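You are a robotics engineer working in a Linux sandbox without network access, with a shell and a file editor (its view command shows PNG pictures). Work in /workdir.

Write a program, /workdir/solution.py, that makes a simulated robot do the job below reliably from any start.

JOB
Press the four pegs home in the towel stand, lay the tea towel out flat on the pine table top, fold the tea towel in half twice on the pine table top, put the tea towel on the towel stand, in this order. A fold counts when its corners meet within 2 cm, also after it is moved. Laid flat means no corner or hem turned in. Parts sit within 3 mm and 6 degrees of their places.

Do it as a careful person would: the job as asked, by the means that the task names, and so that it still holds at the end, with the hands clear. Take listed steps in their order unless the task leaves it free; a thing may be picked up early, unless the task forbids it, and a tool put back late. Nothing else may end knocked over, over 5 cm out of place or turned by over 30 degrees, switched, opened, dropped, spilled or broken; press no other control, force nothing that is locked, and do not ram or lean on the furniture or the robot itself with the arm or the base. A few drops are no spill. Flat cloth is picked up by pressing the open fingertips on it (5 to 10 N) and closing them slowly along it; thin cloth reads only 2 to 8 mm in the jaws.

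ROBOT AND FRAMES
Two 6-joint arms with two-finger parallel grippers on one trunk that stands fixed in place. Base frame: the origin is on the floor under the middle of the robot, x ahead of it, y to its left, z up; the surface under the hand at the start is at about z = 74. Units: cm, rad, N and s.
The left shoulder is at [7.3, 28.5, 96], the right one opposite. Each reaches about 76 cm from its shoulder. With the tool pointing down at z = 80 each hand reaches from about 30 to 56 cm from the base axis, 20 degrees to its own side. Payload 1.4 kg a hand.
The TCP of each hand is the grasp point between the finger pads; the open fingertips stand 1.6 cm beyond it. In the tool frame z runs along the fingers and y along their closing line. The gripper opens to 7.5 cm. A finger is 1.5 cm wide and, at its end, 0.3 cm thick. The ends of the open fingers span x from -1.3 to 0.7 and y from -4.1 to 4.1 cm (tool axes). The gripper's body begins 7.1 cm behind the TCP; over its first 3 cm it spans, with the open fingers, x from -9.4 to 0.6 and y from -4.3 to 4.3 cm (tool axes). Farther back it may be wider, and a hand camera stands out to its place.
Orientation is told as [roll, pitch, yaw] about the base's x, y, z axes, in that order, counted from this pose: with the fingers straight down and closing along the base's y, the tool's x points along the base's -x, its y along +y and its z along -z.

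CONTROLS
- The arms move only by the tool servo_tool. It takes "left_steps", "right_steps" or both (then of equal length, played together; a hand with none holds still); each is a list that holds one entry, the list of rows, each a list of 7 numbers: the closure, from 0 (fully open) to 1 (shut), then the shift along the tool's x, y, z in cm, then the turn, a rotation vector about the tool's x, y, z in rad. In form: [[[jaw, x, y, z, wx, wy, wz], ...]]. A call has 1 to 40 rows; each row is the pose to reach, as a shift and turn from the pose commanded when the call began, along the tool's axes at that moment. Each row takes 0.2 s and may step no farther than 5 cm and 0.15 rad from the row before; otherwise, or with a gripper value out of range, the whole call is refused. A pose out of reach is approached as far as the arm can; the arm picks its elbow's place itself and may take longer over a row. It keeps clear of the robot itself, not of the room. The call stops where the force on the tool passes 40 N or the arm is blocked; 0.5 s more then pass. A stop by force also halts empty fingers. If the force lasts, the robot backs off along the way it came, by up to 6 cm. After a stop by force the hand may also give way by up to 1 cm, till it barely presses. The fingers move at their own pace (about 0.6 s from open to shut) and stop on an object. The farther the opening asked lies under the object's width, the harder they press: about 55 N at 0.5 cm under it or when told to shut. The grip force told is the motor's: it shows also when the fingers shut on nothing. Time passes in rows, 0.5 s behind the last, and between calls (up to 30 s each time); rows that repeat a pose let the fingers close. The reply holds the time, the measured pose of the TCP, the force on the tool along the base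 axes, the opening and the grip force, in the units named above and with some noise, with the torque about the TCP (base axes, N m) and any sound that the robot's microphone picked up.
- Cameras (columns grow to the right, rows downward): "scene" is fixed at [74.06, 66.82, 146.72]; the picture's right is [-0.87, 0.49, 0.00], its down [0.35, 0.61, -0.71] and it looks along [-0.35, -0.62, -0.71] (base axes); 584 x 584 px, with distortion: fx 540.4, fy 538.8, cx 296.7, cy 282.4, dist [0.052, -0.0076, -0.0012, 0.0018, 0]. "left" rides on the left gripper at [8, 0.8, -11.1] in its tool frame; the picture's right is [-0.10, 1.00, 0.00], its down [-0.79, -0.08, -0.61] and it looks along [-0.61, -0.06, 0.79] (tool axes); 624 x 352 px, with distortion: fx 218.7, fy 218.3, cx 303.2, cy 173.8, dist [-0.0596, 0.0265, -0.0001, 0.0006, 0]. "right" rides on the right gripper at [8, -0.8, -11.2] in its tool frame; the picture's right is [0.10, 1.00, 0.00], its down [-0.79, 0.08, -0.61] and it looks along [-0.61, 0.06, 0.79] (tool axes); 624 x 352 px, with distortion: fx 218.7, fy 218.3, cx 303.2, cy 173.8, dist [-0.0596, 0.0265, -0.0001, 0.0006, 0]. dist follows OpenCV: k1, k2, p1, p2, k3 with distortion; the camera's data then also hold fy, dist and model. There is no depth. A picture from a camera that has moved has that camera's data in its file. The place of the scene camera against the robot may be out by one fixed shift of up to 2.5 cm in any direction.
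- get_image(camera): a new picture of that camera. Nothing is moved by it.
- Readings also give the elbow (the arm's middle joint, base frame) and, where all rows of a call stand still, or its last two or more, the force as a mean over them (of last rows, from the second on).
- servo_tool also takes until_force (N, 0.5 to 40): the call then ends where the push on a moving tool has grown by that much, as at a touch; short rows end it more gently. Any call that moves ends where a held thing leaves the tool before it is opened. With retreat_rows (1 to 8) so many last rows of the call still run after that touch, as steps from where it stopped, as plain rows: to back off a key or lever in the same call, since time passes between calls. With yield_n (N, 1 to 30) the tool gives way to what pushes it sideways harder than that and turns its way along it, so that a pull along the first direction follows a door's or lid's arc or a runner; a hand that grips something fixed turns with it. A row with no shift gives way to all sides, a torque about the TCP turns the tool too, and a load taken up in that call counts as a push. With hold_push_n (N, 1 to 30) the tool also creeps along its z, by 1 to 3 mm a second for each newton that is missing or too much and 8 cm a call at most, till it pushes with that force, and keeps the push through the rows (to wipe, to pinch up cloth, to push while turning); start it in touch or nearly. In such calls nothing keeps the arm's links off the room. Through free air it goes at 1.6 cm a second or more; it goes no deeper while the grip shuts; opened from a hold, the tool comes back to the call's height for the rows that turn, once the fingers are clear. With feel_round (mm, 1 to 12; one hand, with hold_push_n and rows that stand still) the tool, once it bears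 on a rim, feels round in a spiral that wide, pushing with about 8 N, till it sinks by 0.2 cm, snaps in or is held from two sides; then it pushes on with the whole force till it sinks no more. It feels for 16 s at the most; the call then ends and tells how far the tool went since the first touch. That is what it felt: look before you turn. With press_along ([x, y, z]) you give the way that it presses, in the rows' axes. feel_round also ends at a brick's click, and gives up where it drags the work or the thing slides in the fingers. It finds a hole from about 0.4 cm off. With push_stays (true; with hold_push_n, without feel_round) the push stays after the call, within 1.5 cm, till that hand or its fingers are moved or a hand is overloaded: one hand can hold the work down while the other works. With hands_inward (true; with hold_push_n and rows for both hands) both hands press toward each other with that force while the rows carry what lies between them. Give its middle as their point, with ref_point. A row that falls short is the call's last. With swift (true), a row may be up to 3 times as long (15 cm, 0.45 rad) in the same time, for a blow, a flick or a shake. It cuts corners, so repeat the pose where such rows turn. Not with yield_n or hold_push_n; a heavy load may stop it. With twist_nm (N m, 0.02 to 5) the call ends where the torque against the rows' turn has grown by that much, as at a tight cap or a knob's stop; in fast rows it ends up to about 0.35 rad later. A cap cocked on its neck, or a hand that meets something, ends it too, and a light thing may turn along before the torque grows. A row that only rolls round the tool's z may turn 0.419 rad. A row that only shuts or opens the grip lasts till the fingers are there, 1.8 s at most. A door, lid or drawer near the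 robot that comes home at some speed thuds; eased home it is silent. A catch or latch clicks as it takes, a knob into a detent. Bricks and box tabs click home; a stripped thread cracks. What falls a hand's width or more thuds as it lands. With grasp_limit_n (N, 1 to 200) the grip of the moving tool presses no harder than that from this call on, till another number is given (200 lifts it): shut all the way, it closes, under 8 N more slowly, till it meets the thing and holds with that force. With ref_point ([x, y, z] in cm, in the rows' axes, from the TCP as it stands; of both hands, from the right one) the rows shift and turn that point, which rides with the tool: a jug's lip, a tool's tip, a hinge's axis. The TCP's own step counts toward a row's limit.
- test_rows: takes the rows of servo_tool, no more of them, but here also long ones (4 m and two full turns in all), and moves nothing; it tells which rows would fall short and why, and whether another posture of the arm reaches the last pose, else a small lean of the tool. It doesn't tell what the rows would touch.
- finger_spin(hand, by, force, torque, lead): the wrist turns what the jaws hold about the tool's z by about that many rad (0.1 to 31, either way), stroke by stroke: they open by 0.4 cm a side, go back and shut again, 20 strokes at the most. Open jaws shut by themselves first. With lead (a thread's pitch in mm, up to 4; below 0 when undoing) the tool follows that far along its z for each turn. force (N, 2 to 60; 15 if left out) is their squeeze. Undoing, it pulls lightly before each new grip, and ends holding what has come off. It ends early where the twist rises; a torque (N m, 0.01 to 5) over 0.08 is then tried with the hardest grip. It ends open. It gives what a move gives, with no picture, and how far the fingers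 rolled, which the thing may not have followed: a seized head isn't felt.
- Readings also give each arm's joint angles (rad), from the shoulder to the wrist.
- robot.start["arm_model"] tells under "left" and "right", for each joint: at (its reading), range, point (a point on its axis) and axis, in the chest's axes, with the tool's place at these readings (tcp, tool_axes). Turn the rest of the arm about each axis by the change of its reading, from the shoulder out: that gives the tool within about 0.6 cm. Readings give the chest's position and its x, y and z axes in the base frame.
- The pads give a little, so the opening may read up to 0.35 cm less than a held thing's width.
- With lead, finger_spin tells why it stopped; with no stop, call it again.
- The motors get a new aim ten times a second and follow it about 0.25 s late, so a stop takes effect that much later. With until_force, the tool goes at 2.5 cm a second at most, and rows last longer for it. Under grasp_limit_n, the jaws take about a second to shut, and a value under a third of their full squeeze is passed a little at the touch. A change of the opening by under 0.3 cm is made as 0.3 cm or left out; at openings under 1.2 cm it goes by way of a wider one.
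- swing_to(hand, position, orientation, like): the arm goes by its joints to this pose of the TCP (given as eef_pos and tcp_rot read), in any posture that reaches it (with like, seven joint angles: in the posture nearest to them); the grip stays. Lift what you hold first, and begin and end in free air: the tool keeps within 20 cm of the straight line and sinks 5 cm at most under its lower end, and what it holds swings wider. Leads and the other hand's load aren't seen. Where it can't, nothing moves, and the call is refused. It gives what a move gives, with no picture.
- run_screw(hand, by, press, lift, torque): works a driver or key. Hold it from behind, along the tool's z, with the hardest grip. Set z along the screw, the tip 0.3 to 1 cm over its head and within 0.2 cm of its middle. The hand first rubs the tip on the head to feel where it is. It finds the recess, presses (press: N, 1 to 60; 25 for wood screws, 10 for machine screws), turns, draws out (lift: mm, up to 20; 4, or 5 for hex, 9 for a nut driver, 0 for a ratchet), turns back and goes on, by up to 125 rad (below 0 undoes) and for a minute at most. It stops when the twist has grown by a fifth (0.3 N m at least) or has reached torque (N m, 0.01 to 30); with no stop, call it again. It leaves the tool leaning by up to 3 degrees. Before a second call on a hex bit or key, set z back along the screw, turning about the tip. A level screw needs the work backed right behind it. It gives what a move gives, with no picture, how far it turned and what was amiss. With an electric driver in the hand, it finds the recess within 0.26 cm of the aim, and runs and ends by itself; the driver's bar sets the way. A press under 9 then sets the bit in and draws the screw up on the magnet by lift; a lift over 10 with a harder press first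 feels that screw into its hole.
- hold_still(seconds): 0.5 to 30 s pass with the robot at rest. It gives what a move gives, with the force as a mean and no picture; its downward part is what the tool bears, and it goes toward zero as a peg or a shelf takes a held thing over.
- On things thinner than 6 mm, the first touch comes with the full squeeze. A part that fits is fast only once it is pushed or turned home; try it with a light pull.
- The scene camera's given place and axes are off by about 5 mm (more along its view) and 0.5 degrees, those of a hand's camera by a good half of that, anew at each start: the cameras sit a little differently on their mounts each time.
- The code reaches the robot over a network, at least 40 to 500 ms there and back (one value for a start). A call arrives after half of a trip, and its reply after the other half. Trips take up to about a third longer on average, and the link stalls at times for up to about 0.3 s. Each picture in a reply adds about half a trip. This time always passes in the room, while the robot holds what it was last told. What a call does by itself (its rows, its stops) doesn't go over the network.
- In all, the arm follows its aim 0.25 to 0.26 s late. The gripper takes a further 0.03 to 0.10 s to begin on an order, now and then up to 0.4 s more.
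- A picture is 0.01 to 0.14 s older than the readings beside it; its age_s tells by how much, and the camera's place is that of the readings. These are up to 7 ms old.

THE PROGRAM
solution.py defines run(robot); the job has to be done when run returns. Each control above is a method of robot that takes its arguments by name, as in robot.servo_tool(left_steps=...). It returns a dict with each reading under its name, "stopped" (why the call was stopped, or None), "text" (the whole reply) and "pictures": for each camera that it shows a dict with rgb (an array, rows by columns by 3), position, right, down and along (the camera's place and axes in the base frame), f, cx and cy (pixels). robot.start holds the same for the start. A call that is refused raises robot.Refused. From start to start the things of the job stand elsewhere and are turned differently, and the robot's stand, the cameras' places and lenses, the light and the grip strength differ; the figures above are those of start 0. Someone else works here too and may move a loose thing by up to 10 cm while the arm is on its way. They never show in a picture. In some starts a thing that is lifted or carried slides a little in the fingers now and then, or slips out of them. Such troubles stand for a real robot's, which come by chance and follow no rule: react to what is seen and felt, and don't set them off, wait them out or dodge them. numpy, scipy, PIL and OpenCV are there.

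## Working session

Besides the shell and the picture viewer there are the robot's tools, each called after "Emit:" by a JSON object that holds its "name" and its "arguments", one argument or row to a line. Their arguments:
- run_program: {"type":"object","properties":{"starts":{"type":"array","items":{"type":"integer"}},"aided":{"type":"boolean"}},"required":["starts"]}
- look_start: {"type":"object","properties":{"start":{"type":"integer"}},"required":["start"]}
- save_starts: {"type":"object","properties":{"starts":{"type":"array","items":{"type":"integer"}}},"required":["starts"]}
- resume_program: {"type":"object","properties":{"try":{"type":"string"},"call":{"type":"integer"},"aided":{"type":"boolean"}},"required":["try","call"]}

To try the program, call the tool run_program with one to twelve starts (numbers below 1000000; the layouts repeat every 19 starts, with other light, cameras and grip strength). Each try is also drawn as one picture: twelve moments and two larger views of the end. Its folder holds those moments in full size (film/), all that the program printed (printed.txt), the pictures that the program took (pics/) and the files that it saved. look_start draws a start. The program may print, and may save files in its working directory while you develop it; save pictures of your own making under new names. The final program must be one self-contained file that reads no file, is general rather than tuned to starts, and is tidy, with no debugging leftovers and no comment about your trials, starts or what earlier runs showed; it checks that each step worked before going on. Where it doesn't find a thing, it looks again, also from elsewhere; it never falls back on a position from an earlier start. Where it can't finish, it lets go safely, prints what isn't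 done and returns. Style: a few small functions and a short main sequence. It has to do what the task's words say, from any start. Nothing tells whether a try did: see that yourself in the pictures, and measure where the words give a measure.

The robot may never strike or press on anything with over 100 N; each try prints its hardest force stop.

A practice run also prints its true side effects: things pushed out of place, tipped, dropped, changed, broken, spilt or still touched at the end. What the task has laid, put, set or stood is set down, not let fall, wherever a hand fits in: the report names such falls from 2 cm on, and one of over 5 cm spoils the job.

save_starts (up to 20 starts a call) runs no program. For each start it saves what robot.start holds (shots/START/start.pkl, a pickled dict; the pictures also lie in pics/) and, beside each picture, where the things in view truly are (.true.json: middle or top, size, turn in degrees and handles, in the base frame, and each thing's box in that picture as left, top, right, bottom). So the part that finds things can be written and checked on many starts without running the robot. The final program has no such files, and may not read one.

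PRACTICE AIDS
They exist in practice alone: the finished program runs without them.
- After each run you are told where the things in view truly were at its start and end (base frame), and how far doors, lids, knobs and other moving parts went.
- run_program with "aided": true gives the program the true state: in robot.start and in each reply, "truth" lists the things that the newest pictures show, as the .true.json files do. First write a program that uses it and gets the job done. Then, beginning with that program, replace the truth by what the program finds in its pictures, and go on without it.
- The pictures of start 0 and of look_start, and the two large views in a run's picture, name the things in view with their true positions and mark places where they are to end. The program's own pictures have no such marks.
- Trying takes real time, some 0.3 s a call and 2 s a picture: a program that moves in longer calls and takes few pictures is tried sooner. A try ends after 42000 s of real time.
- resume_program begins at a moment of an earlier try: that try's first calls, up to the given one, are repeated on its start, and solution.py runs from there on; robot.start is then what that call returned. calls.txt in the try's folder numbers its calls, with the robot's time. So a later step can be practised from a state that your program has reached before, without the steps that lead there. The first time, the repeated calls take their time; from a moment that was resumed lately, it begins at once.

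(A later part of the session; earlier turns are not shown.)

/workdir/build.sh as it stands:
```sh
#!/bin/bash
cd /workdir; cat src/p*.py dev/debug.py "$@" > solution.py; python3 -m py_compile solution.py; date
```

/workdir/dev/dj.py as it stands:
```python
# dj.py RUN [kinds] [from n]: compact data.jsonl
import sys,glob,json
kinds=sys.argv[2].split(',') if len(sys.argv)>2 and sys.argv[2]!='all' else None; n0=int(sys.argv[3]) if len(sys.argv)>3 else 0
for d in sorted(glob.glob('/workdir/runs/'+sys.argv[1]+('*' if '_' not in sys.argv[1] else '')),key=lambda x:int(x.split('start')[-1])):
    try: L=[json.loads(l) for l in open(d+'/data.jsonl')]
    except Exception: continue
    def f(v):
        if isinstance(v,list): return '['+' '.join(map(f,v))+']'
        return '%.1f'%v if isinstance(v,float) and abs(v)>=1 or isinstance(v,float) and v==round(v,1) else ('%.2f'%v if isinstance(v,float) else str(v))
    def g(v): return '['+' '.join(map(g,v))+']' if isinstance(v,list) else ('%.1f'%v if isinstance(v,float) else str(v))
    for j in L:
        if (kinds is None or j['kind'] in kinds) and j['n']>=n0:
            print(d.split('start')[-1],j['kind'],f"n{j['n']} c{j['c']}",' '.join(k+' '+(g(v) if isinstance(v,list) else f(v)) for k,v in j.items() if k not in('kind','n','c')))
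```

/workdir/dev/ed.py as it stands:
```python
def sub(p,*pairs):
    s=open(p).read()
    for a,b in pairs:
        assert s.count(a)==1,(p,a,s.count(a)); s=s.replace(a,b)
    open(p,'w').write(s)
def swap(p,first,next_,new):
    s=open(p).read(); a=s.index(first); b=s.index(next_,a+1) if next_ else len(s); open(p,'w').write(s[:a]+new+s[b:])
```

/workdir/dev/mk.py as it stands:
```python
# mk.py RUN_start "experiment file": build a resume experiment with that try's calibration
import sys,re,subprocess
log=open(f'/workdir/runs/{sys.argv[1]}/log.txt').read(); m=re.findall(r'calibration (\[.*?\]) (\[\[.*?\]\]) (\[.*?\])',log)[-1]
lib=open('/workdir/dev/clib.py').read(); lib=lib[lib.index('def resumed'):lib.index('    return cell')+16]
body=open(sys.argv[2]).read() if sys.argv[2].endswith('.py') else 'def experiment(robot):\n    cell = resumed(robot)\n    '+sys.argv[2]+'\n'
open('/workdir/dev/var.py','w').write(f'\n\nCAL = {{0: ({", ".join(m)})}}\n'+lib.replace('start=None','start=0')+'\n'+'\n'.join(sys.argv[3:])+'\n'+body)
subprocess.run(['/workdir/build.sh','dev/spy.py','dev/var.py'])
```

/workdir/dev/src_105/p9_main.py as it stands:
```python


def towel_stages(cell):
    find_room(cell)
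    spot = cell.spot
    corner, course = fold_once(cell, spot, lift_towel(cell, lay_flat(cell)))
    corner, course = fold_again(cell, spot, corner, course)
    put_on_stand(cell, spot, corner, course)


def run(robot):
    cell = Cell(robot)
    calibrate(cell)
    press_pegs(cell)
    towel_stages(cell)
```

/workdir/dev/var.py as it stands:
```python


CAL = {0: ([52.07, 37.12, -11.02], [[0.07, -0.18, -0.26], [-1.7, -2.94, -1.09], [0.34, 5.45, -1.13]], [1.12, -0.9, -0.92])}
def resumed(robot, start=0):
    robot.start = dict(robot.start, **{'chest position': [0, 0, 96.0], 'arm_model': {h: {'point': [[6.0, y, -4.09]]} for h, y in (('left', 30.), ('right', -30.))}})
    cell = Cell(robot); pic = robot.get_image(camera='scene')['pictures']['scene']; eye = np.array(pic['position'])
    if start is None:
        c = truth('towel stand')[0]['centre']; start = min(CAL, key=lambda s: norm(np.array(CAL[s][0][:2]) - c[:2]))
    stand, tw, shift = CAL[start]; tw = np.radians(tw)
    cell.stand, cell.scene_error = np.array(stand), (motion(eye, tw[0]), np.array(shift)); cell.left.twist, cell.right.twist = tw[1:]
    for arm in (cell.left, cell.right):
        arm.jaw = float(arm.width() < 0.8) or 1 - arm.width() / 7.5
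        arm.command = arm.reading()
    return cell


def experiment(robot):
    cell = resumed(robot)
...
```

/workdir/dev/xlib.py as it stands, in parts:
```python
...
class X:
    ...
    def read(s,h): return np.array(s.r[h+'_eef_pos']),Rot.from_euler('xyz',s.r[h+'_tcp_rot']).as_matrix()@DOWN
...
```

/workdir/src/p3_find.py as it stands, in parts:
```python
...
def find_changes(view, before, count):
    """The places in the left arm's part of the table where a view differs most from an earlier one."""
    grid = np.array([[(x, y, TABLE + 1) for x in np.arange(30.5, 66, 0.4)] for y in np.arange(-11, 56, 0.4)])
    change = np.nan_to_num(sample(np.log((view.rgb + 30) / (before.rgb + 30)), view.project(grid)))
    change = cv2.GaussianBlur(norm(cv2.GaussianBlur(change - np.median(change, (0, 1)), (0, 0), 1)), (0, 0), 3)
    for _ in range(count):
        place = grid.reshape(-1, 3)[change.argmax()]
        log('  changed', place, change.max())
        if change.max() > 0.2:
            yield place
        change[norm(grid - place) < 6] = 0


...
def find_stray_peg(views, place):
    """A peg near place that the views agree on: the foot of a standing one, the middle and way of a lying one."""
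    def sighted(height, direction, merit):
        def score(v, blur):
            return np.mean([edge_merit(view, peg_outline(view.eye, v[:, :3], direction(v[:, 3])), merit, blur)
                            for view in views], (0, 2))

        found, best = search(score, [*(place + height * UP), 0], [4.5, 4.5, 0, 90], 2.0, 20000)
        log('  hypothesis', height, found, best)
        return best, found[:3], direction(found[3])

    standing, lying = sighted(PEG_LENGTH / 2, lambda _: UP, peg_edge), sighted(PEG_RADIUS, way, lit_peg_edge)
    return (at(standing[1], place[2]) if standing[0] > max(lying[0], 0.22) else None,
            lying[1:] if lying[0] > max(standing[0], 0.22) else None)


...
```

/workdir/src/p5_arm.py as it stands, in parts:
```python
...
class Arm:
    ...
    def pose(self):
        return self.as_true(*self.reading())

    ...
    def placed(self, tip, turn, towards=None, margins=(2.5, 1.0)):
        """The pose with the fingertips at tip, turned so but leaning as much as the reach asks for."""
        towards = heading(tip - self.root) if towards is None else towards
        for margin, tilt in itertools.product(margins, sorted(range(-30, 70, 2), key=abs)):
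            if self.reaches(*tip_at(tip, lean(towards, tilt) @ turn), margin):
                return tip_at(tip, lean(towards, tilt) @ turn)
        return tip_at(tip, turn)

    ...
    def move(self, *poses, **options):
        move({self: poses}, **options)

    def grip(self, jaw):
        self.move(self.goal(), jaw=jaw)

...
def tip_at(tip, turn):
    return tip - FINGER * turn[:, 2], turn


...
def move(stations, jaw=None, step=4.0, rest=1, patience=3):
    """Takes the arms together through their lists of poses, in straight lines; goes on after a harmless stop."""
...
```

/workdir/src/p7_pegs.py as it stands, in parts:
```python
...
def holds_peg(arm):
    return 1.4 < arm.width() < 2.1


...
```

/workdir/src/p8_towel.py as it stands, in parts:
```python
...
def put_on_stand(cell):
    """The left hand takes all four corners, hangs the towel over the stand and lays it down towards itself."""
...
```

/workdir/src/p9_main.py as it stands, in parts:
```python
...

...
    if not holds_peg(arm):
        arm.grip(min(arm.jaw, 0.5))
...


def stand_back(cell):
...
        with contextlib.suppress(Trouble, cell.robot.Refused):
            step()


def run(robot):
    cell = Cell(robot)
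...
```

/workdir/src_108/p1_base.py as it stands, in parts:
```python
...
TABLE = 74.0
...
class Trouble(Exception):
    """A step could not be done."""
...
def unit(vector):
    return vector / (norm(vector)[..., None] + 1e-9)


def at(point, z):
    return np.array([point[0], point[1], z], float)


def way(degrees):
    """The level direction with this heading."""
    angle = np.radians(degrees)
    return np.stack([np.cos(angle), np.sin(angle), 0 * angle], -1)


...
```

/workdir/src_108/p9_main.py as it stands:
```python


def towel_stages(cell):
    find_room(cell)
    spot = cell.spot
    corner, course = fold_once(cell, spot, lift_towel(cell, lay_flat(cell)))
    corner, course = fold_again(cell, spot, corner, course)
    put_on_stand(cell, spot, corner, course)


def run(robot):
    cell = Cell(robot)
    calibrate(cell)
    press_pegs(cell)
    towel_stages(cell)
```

```bash
cd /workdir; for s in 0 1 82; do echo == $s; grep -v "peck\|fit \|press \|peg seen\|held\|test drop\|shifts\|calib\|change \[" runs/111_start$s/log.txt | head -32| cut -c1-150; done
```

```text
== 0
  81.7 c53 p14 DROPPED [true [42.7, 3.1, 74.9] tilt 90 inhand [-6.1, -0.7, 10.8] tohole ]
  91.3 c61 p16   changed [43.7, 6.2, 75.0] 0.58
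 100.2 c67 p18   hypothesis 3.0 [43.22, 5.83, 77.0, 90.0] 0.21
 100.2 c67 p18   hypothesis 0.9 [42.91, 1.89, 74.9, 88.76] 0.27
 113.2 c72 p18 lifted 1.65 [-3.26, 0.0, 3.49] [true [42.7, 3.1, 74.9] tilt 90 inhand [5.1, 6.9, 7.3] tohole ]
 161.0 c102 p26   !! servo_tool snap None
 167.2 c107 p27 DONE [true [60.7, 38.5, 77.5] tilt 179 inhand [1.5, -0.6, 7.6] tohole [-0.03, 0.09]]
 219.4 c143 p35 DROPPED [true [42.2, -4.0, 74.9] tilt 90 inhand [-4.0, 4.3, 10.6] tohole ]
 228.4 c151 p37   changed [43.3, -1.8, 75.0] 0.74
 237.4 c157 p39   hypothesis 3.0 [40.65, -4.69, 77.0, -56.61] 0.24
 237.4 c157 p39   hypothesis 0.9 [41.64, -3.65, 74.9, 37.58] 0.31
 252.5 c162 p39 lifted 1.62 [-2.83, -0.0, 3.68] [true [42.2, -4.0, 74.9] tilt 90 inhand [0.7, 1.6, 8.4] tohole ]
 305.8 c197 p47   !! servo_tool snap None
 311.7 c202 p48 DONE [true [36.3, 40.0, 77.5] tilt 179 inhand [0.7, -0.4, 7.6] tohole [-0.09, -0.13]]
 366.0 c239 p56   !! left hand out of reach, approached as far as the arm can row 2 (row 2: joint 4 at its end (1 is at the shoulder); short by 1.9 cm
 366.9 c240 p56   !! left hand out of reach, approached as far as the arm can row 1 (row 1: joint 4 at its end (1 is at the shoulder); short by 2.0 cm
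 367.9 c241 p56   !! left hand out of reach, approached as far as the arm can row 1 (row 1: joint 4 at its end (1 is at the shoulder); short by 1.9 cm
 368.8 c242 p56   !! left hand out of reach, approached as far as the arm can row 1 (row 1: joint 4 at its end (1 is at the shoulder); short by 3.7 cm
 368.8 c242 p56 RETRY left hand out of reach, approached as far as the arm can: row 1 (row 1: joint 4 at its end (1 is at the shoulder); short by 3.7 
 374.6 c247 p56   !! left hand out of reach, approached as far as the arm can row 2 (row 2: joint 4 at its end (1 is at the shoulder); short by 0.9 cm
 375.5 c248 p56   !! left hand out of reach, approached as far as the arm can row 1 (row 1: joint 4 at its end (1 is at the shoulder); short by 1.0 cm
 376.4 c249 p56   !! left hand out of reach, approached as far as the arm can row 1 (row 1: joint 4 at its end (1 is at the shoulder); short by 1.9 cm
 377.3 c250 p56   !! left hand out of reach, approached as far as the arm can row 1 (row 1: joint 4 at its end (1 is at the shoulder); short by 1.7 cm
 377.3 c252 p58   changed [36.1, 9.0, 75.0] 2.18
 385.9 c258 p60   hypothesis 3.0 [33.71, 13.5, 77.0, -83.2] 0.21
 385.9 c258 p60   hypothesis 0.9 [32.17, 12.16, 74.9, -1.46] 0.37
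 392.4 c260 p60   !! left hand out of reach, approached as far as the arm can row 11 (row 11: the arm would meet the robot's body; short by 0.4 cm and
 393.3 c261 p60   !! left hand out of reach, approached as far as the arm can row 1 (row 1: the arm would meet the robot's body; short by 1.4 cm and 0
 394.3 c262 p60   !! left hand out of reach, approached as far as the arm can row 1 (row 1: the arm would meet the robot's body; short by 1.5 cm and 0
 395.2 c263 p60   !! left hand out of reach, approached as far as the arm can row 1 (row 1: the arm would meet the robot's body; short by 1.5 cm and 0
 395.2 c263 p60 RETRY left hand out of reach, approached as far as the arm can: row 1 (row 1: the arm would meet the robot's body; short by 1.5 cm and
 405.2 c272 p62   changed [45.7, 22.2, 75.0] 0.79
== 1
  84.1 c53 p14 DROPPED [true [42.5, 3.6, 74.9] tilt 90 inhand [-3.1, -3.1, 10.8] tohole ]
  94.3 c61 p16   changed [43.7, 1.0, 75.0] 0.57
 103.4 c67 p18   hypothesis 3.0 [41.99, 5.21, 77.0, -90.0] 0.26
 103.4 c67 p18   hypothesis 0.9 [42.63, 2.89, 74.9, 82.26] 0.31
 116.8 c72 p18 lifted 1.64 [-3.37, 0.0, 3.35] [true [42.5, 3.6, 74.9] tilt 90 inhand [5.9, 7.2, 7.0] tohole ]
 173.8 c107 p27   !! servo_tool snap None
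 179.6 c112 p28 DONE [true [44.5, 49.8, 77.6] tilt 180 inhand [1.4, -0.2, 7.7] tohole [0.05, 0.03]]
 234.9 c149 p36 DROPPED [true [42.7, -4.1, 74.9] tilt 90 inhand [-4.9, 3.8, 11.4] tohole ]
 244.2 c157 p38   changed [44.1, -5.0, 75.0] 0.87
 253.5 c163 p40   hypothesis 3.0 [41.44, -5.69, 77.0, 50.1] 0.21
 253.5 c163 p40   hypothesis 0.9 [43.18, -4.65, 74.9, 21.52] 0.39
 268.2 c168 p40 lifted 1.64 [-3.19, -0.0, 3.39] [true [42.7, -4.1, 74.9] tilt 90 inhand [0.3, 1.9, 8.5] tohole ]
 325.1 c203 p49   !! servo_tool snap None
 331.5 c208 p50 DONE [true [67.2, 41.1, 77.5] tilt 179 inhand [2.2, -0.4, 7.1] tohole [0.03, -0.05]]
 390.6 c245 p57   !! left hand out of reach, approached as far as the arm can row 3 (row 3: joint 4 at its end (1 is at the shoulder); short by 0.9 cm
 391.6 c246 p57   !! left hand out of reach, approached as far as the arm can row 1 (row 1: joint 4 at its end (1 is at the shoulder); short by 1.7 cm
 392.6 c247 p57   !! left hand out of reach, approached as far as the arm can row 1 (row 1: joint 4 at its end (1 is at the shoulder); short by 1.6 cm
 393.5 c248 p57   !! left hand out of reach, approached as far as the arm can row 1 (row 1: joint 4 at its end (1 is at the shoulder); short by 1.4 cm
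 393.5 c248 p57 RETRY left hand out of reach, approached as far as the arm can: row 1 (row 1: joint 4 at its end (1 is at the shoulder); short by 1.4 
 399.6 c253 p57   !! left hand out of reach, approached as far as the arm can row 2 (row 2: joint 4 at its end (1 is at the shoulder); short by 0.9 cm
 403.0 c257 p59   changed [50.1, 29.0, 75.0] 0.64
 411.8 c263 p61   hypothesis 3.0 [47.61, 29.82, 78.7, 80.61] 0.38
 411.8 c263 p61   hypothesis 0.9 [49.87, 28.96, 76.6, -35.25] 0.62
 426.1 c268 p61 lifted 1.64 [-3.28, 0.0, 3.35] [true [49.8, 28.4, 76.6] tilt 90 inhand [17.4, 30.0, 2.2] tohole ]
 478.6 c302 p69   !! servo_tool snap None
 484.4 c307 p70 DONE [true [35.7, 26.9, 77.5] tilt 180 inhand [1.5, -0.2, 7.6] tohole [-0.13, 0.05]]
 542.1 c347 p79 DROPPED [true [37.6, -1.1, 74.9] tilt 90 inhand [-0.9, -2.4, 10.7] tohole ]
 552.3 c355 p81   changed [38.9, -3.8, 75.0] 0.59
 561.4 c361 p83   hypothesis 3.0 [36.8, 0.34, 77.0, -90.0] 0.28
 561.4 c361 p83   hypothesis 0.9 [37.74, -2.0, 74.9, 90.0] 0.35
 575.1 c367 p83 lifted 1.64 [-3.55, 0.0, 3.5] [true [37.6, -1.1, 74.9] tilt 90 inhand [5.9, 0.3, 6.9] tohole ]
 626.4 c399 p91   !! servo_tool snap None
== 82
  79.0 c53 p14 DROPPED [true [43.0, 4.0, 74.9] tilt 90 inhand [-4.9, -0.6, 10.8] tohole ]
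  88.4 c61 p16   changed [44.9, 3.0, 75.0] 0.63
  96.9 c67 p18   hypothesis 3.0 [43.71, 7.2, 77.0, 90.0] 0.19
  96.9 c67 p18   hypothesis 0.9 [42.9, 3.49, 74.9, -90.0] 0.3
 109.5 c72 p18 lifted 1.66 [-3.34, 0.0, 3.46] [true [43.0, 4.0, 74.9] tilt 90 inhand [5.6, 7.7, 7.0] tohole ]
 161.0 c104 p26   !! servo_tool snap None
 167.2 c109 p27 DONE [true [63.0, 44.7, 77.5] tilt 179 inhand [1.8, -0.0, 6.9] tohole [0.06, 0.0]]
 218.5 c145 p35 DROPPED [true [42.3, -4.7, 74.9] tilt 90 inhand [-4.4, 3.3, 10.9] tohole ]
 227.2 c153 p37   changed [44.9, -5.4, 75.0] 0.32
 236.0 c159 p39   hypothesis 3.0 [40.4, -5.1, 77.0, 90.0] 0.24
 236.0 c159 p39   hypothesis 0.9 [42.57, -5.61, 74.9, 27.67] 0.33
 250.6 c164 p39 lifted 1.67 [-3.17, -0.0, 3.45] [true [42.3, -4.7, 74.9] tilt 90 inhand [0.2, 1.2, 8.5] tohole ]
 300.7 c196 p47   !! servo_tool snap None
 306.2 c201 p48 DONE [true [38.5, 47.1, 77.5] tilt 180 inhand [0.9, -0.0, 7.3] tohole [0.1, 0.16]]
 356.7 c235 p55   !! left hand out of reach, approached as far as the arm can row 3 (row 3: joint 4 at its end (1 is at the shoulder); short by 1.8 cm
 357.6 c236 p55   !! left hand out of reach, approached as far as the arm can row 1 (row 1: joint 4 at its end (1 is at the shoulder); short by 2.4 cm
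 358.5 c237 p55   !! left hand out of reach, approached as far as the arm can row 1 (row 1: joint 4 at its end (1 is at the shoulder); short by 2.0 cm
 359.3 c238 p55   !! left hand out of reach, approached as far as the arm can row 1 (row 1: joint 4 at its end (1 is at the shoulder); short by 1.9 cm
 359.3 c238 p55 RETRY left hand out of reach, approached as far as the arm can: row 1 (row 1: joint 4 at its end (1 is at the shoulder); short by 1.9 
 365.1 c243 p55   !! left hand out of reach, approached as far as the arm can row 2 (row 2: joint 4 at its end (1 is at the shoulder); short by 0.7 cm
 368.1 c247 p57   changed [48.1, 29.8, 75.0] 0.44
 376.2 c253 p59   hypothesis 3.0 [46.65, 29.61, 78.7, 12.5] 0.4
 376.2 c253 p59   hypothesis 0.9 [48.33, 28.31, 76.6, -34.24] 0.74
 389.9 c258 p59 lifted 1.64 [-3.27, 0.0, 3.35] [true [36.0, -35.1, 77.4] tilt 0 inhand [-16.9, -24.7, 10.9] tohole ]
 438.8 c290 p67   !! servo_tool snap None
 444.6 c295 p68 DONE [true [60.3, 20.4, 77.5] tilt 179 inhand [1.7, -0.0, 7.1] tohole [-0.1, -0.06]]
 498.3 c334 p77 DROPPED [true [37.3, -1.2, 74.9] tilt 90 inhand [-4.5, -0.8, 10.8] tohole ]
 507.5 c342 p79   changed [39.3, -2.2, 75.0] 0.64
 516.0 c348 p81   hypothesis 3.0 [37.15, 0.88, 77.0, -14.73] 0.23
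 516.0 c348 p81   hypothesis 0.9 [37.22, -1.95, 74.9, -87.54] 0.38
 528.2 c353 p81 lifted 1.66 [-3.36, -0.0, 3.53] [true [37.3, -1.2, 74.9] tilt 90 inhand [5.9, 0.0, 6.9] tohole ]
 574.8 c385 p89   !! servo_tool snap None
```

```bash
cd /workdir; cat > /tmp/e6.py <<'EOF'
exec(open('dev/ed.py').read())
sub('src/p3_find.py',('change.max() > 0.12','change.max() > 0.2'),('max(lying[0], 0.25)','max(lying[0], 0.22)'),('max(standing[0], 0.25)','max(standing[0], 0.22)'))
swap('src/p9_main.py','def stand_back','def run','''def raise_hand(arm):
    """Opens the hand unless it holds a peg, and takes it up, from under the table's edge by way of a step back."""
    if not holds_peg(arm):
        arm.grip(min(arm.jaw, 0.5))
    tip, turn = arm.tip(), arm.pose()[1]
    tip = tip - 4 * (tip[2] < TABLE - 0.5) * unit(at(turn[:, 2], 0))
    arm.move(tip_at(tip, turn), arm.placed(at(tip, max(tip[2], TABLE + 13)), turn), step=2)


def stand_back(cell):
    """Puts down what the hands hold and takes them out of the way, as far as that can be done."""
    steps = [partial(put_towel_down, cell)]
    steps += [partial(step, arm) for step in (raise_hand, stand_peg, cell.park) for arm in (cell.right, cell.left)]
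    for step in steps:
        with contextlib.suppress(Trouble, cell.robot.Refused):
            step()


''')
EOF
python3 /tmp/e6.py
python3 dev/mk.py 108_start125 "cell.spot = np.array([29.5, -7.5, 74]); cell.open_corner = np.array([27.7, -6.8, 74]), 28.5; put_on_stand(cell)"; grep room runs/108_start125/log.txt
```

```text
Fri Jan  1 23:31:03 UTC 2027
 558.6 c335 p87 room [29.55, -7.5, 74.0] [48.0, -44.85, 74.0]
```

```bash
cd /workdir; sed -i 's/    return 1.4 < arm.width() < 2.1/    return arm.jaw == 1 and 1.4 < arm.width() < 2.1/' src/p7_pegs.py; python3 dev/mk.py 108_start125 "cell.spot = np.array([29.55, -7.5, 74]); cell.open_corner = np.array([27.7, -6.8, 74]), 28.5; put_on_stand(cell)"
```

```text
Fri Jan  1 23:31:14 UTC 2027
```

Emit:
{"name": "resume_program", "arguments": {
  "try": "108_start125",
  "call": 678,
  "aided": true
}}

```text
start 125: the program ran to its end; ended at 1196 s after 46 calls; force stops 0; side effects: none; picture: runs/112_start125/film.png
truly, at the start (base frame, cm): towel stand middle [51.5, 37.4, 74.8], turned -100.0 degrees; pine peg middle [36.8, -21.0, 77.4], turned -94.0 degrees; pine peg middle [36.5, -26.2, 77.4], turned -94.0 degrees; pine peg middle [36.1, -31.3, 77.4], turned -94.0 degrees; pine peg middle [35.8, -36.5, 77.4], turned -94.0 degrees; tea towel middle [58.4, -30.0, 75.2], its own corners [[44.1, -16.1, 74.1], [46.0, -40.4, 74.1], [71.2, -42.7, 74.1], [70.9, -19.5, 74.1]], 48% lying open; pine table top top [69.5, 40.0, 74.0], turned -90.0 degrees; towel stand top [51.5, 37.4, 75.7], turned -100.0 degrees; peg tray middle [36.3, -28.7, 74.6], turned -94.0 degrees
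truly, at the end (base frame, cm): towel stand middle [51.0, 37.3, 74.8], turned -100.0 degrees; pine peg middle [41.1, 51.4, 77.5], turned 5.0 degrees; pine peg middle [65.2, 47.2, 77.5], turned 0.0 degrees; pine peg middle [60.8, 23.1, 77.5], turned -18.0 degrees; pine peg middle [36.8, 27.4, 77.5], turned -3.0 degrees; tea towel middle [52.7, 37.4, 76.4], its own corners [[40.7, 35.3, 76.3], [40.9, 36.8, 75.8], [39.9, 36.0, 75.8], [40.4, 34.9, 76.1]], 28% lying open; pine table top top [69.5, 40.0, 74.0], turned -90.0 degrees; towel stand top [51.0, 37.3, 75.7], turned -100.0 degrees; peg tray middle [36.3, -28.7, 74.6], turned -94.0 degrees
real s 169
```

```bash
cd /workdir; d=$(ls -d runs/112*); cut -c1-170 $d/log.txt; python3 dev/dj.py 112 face,release,flop,iron2,end
```

```text
1121.4 c5 p2 edge grip left 1.87 28.5 15
1145.7 c22 p6 stand again [51.49, 37.02, -10.92] [51.49, 37.0, -10.96]
1159.4 c26 p7 lag left [-0.01, -0.19, 0.0]
1194.9 c45 p12 folded 0.25 [16.52, 21.51, 17.31, 16.18]
125 face n4 c18 side left w 0.36 jaws [[0.1 -0.0 -1.9] [1.5 -0.2 -0.3] [0.7 -0.2 -1.9] [-0.4 -0.1 -1.7]] at [[-1.3 0.1 0.5] [-0.7 1.4 0.1] [-1.9 0.6 0.0] [-1.4 -0.5 0.4]] lean 37
125 release n7 c26 side left which ABCD jaws [[-0.2 0.0 -2.3] [1.3 -0.1 -0.8] [0.5 -0.2 -2.3] [-0.6 0.0 -2.2]] at [[-1.5 -0.2 5.3] [-0.6 1.3 4.1] [-1.7 0.5 5.2] [-1.4 -0.6 5.2]] h 3.5 miss [15.2 40.2 2.0] t 3 lean 41
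125 flop n8 c31 moved [[-1.1 0.0 -3.0] [-1.7 0.0 -2.3] [-1.7 0.1 -3.4] [-1.4 0.0 -3.1]]
125 iron2 n11 c43 at [[0.8 -0.7 0.5] [1.0 0.8 0.0] [0.0 0.0 0.0] [0.5 -1.1 0.3]] w0 2.0 w1 2.0 top 5.1
125 end n13 c46 miss [[0.3 -0.4 0.3] [0.2 1.1 -0.2] [-0.6 0.1 -0.2] [0.1 -0.8 0.1]] worst 2.0 centre [1.2 0.4 0.7] open 0.28
```

```bash
cd /workdir; cat > /tmp/x.py <<'EOF'
def experiment(robot):
    global jut_out, scoop
    cell = resumed(robot); cell.spot = np.array([29.55, -7.5, 74]); c = np.array([27.7, -6.8, 74]); cell.open_corner = c, 28.5
    J, S = jut_out, scoop
    def jut_out(*a):
        global jut_out; jut_out = J; return c, 28.5, 1.85
    def scoop(*a):
        global scoop; scoop = S; return c + 2.2 * way(26)
    put_on_stand(cell)
EOF
python3 dev/mk.py 108_start125 /tmp/x.py
```

```text
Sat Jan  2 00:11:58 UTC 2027
```

Emit:
{"name": "resume_program", "arguments": {
  "try": "108_start125",
  "call": 692,
  "aided": true
}}

```text
start 125: the program ran to its end; ended at 1283 s after 93 calls; force stops 0; side effects: none; picture: runs/113_start125/film.png
truly, at the start (base frame, cm): towel stand middle [51.5, 37.4, 74.8], turned -100.0 degrees; pine peg middle [36.8, -21.0, 77.4], turned -94.0 degrees; pine peg middle [36.5, -26.2, 77.4], turned -94.0 degrees; pine peg middle [36.1, -31.3, 77.4], turned -94.0 degrees; pine peg middle [35.8, -36.5, 77.4], turned -94.0 degrees; tea towel middle [58.4, -30.0, 75.2], its own corners [[44.1, -16.1, 74.1], [46.0, -40.4, 74.1], [71.2, -42.7, 74.1], [70.9, -19.5, 74.1]], 48% lying open; pine table top top [69.5, 40.0, 74.0], turned -90.0 degrees; towel stand top [51.5, 37.4, 75.7], turned -100.0 degrees; peg tray middle [36.3, -28.7, 74.6], turned -94.0 degrees
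truly, at the end (base frame, cm): towel stand middle [51.0, 37.3, 74.8], turned -100.0 degrees; pine peg middle [41.1, 51.4, 77.5], turned 5.0 degrees; pine peg middle [65.2, 47.2, 77.5], turned 0.0 degrees; pine peg middle [60.8, 23.1, 77.5], turned -18.0 degrees; pine peg middle [36.8, 27.4, 77.5], turned -3.0 degrees; tea towel middle [52.7, 36.7, 76.4], its own corners [[41.0, 35.2, 76.4], [40.8, 36.5, 75.8], [39.9, 36.0, 75.9], [40.5, 34.9, 76.2]], 27% lying open; pine table top top [69.5, 40.0, 74.0], turned -90.0 degrees; towel stand top [51.0, 37.3, 75.7], turned -100.0 degrees; peg tray middle [36.3, -28.7, 74.6], turned -94.0 degrees
real s 300
```

```bash
cd /workdir; d=$(ls -d runs/113*); cut -c1-170 $d/log.txt; python3 dev/dj.py 113 corner,face,release,flop,iron2,end
```

```text
   0.0 c2 p1 edge grip left 1.85 28.5 15
1138.8 c4 p2 RETRY left behind [1.25, 1.05, 0.0]
1146.1 c10 p3 lag left [-0.07, 0.43, 0.0]
1206.8 c50 p14 edge grip left 1.73 28.5 15
1233.0 c69 p18 stand again [51.5, 37.01, -10.93] [51.48, 37.01, -10.98]
1246.8 c73 p19 lag left [-0.18, 0.0, 0.0]
1281.7 c92 p24 folded 0.25 [16.76, 21.5, 15.32, 17.72]
125 corner n2 c4 which ABCD inward 28 found [28.9 -5.8] true [[0.6 -0.1 4.9] [-0.1 1.2 0.5] [0.6 0.4 4.8] [0.4 -0.8 4.7]]
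125 release n3 c10 side left which ABCD jaws [[0.3 0.0 -1.9] [1.1 -3.4 -0.6] [0.8 -0.2 -2.0] [-0.2 -0.1 -1.8]] at [[-1.2 0.3 3.5] [-3.0 1.0 0.3] [-1.4 0.8 3.4] [-1.2 -0.2 3.3]] h 2.0 miss [0.1 -0.1 0.2] t 14 lean 38
125 flop n4 c15 moved [[-1.8 -0.9 -2.8] [0.0 0.0 -0.2] [-2.3 -0.9 -3.2] [-2.0 -0.8 -2.8]]
125 corner n6 c19 which ABCD inward 28 found [28.3 -6.4] true [[0.8 0.6 0.7] [1.1 1.7 0.1] [0.2 1.3 0.2] [0.4 0.2 0.5]]
125 iron2 n7 c27 at [[0.5 -0.6 0.5] [0.9 0.3 -0.1] [0.0 0.0 0.0] [0.1 -1.1 0.4]] w0 1.6 w1 1.7 top 2.5
125 corner n8 c30 which ABCD inward 28 found [27.9 -5.8] true [[0.8 0.7 0.6] [1.2 1.6 0.0] [0.3 1.3 0.1] [0.4 0.2 0.5]]
125 corner n11 c40 which ABCD inward 28 found [26.9 -5.7] true [[0.7 0.5 0.6] [1.1 1.5 -0.2] [0.2 1.2 -0.1] [0.4 0.1 0.5]]
125 corner n14 c50 which ABCD inward 28 found [27.8 -5.7] true [[0.6 0.6 0.6] [1.1 1.6 0.0] [0.2 1.2 0.1] [0.4 0.1 0.5]]
125 face n16 c65 side left w 0.38 jaws [[0.4 0.1 -2.0] [1.4 -0.2 -1.0] [1.0 -0.1 -2.1] [-0.1 -0.0 -1.9]] at [[-1.3 0.2 0.6] [-1.1 1.3 0.0] [-1.9 0.8 0.1] [-1.4 -0.3 0.5]] lean 37
125 corner n17 c67 which ABCD inward 28 found None true [[1.1 0.2 5.1] [1.7 1.1 4.1] [1.0 0.8 5.0] [1.0 -0.3 4.9]]
125 release n19 c73 side left which ABCD jaws [[0.0 0.1 -2.5] [1.2 -0.1 -1.5] [0.7 -0.2 -2.6] [-0.3 -0.1 -2.3]] at [[-1.5 0.0 5.5] [-1.1 1.2 4.6] [-1.8 0.7 5.4] [-1.6 -0.3 5.3]] h 3.6 miss [14.8 39.1 2.0] t 3 lean 41
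125 flop n20 c78 moved [[-1.0 -0.1 -3.1] [-1.6 0.0 -2.8] [-1.8 0.0 -3.5] [-1.5 -0.1 -3.1]]
125 corner n22 c82 which ABCD inward 3 found [40.2 35.3] true [[1.0 -0.1 2.4] [0.8 1.2 1.8] [-0.1 0.7 1.9] [0.5 -0.4 2.2]]
125 iron2 n23 c90 at [[1.1 -0.8 0.5] [0.9 0.5 -0.1] [0.0 0.0 0.0] [0.6 -1.1 0.3]] w0 1.7 w1 1.7 top 4.8
125 end n25 c93 miss [[0.5 -0.4 0.3] [0.1 0.9 -0.3] [-0.7 0.2 -0.2] [0.1 -0.8 0.1]] worst 1.7 centre [1.2 -0.3 0.7] open 0.27
```

```bash
cd /workdir; cat > dev/pr3.py <<'EOF'


_insert = insert_peg; FIRST = [1]
def insert_peg(cell, foot, hole):
    if FIRST: FIRST.pop(); raise Trouble('test')
    _insert(cell, foot, hole)
EOF
./build.sh dev/spy.py dev/pr3.py
```

```text
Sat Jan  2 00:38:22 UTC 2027
```

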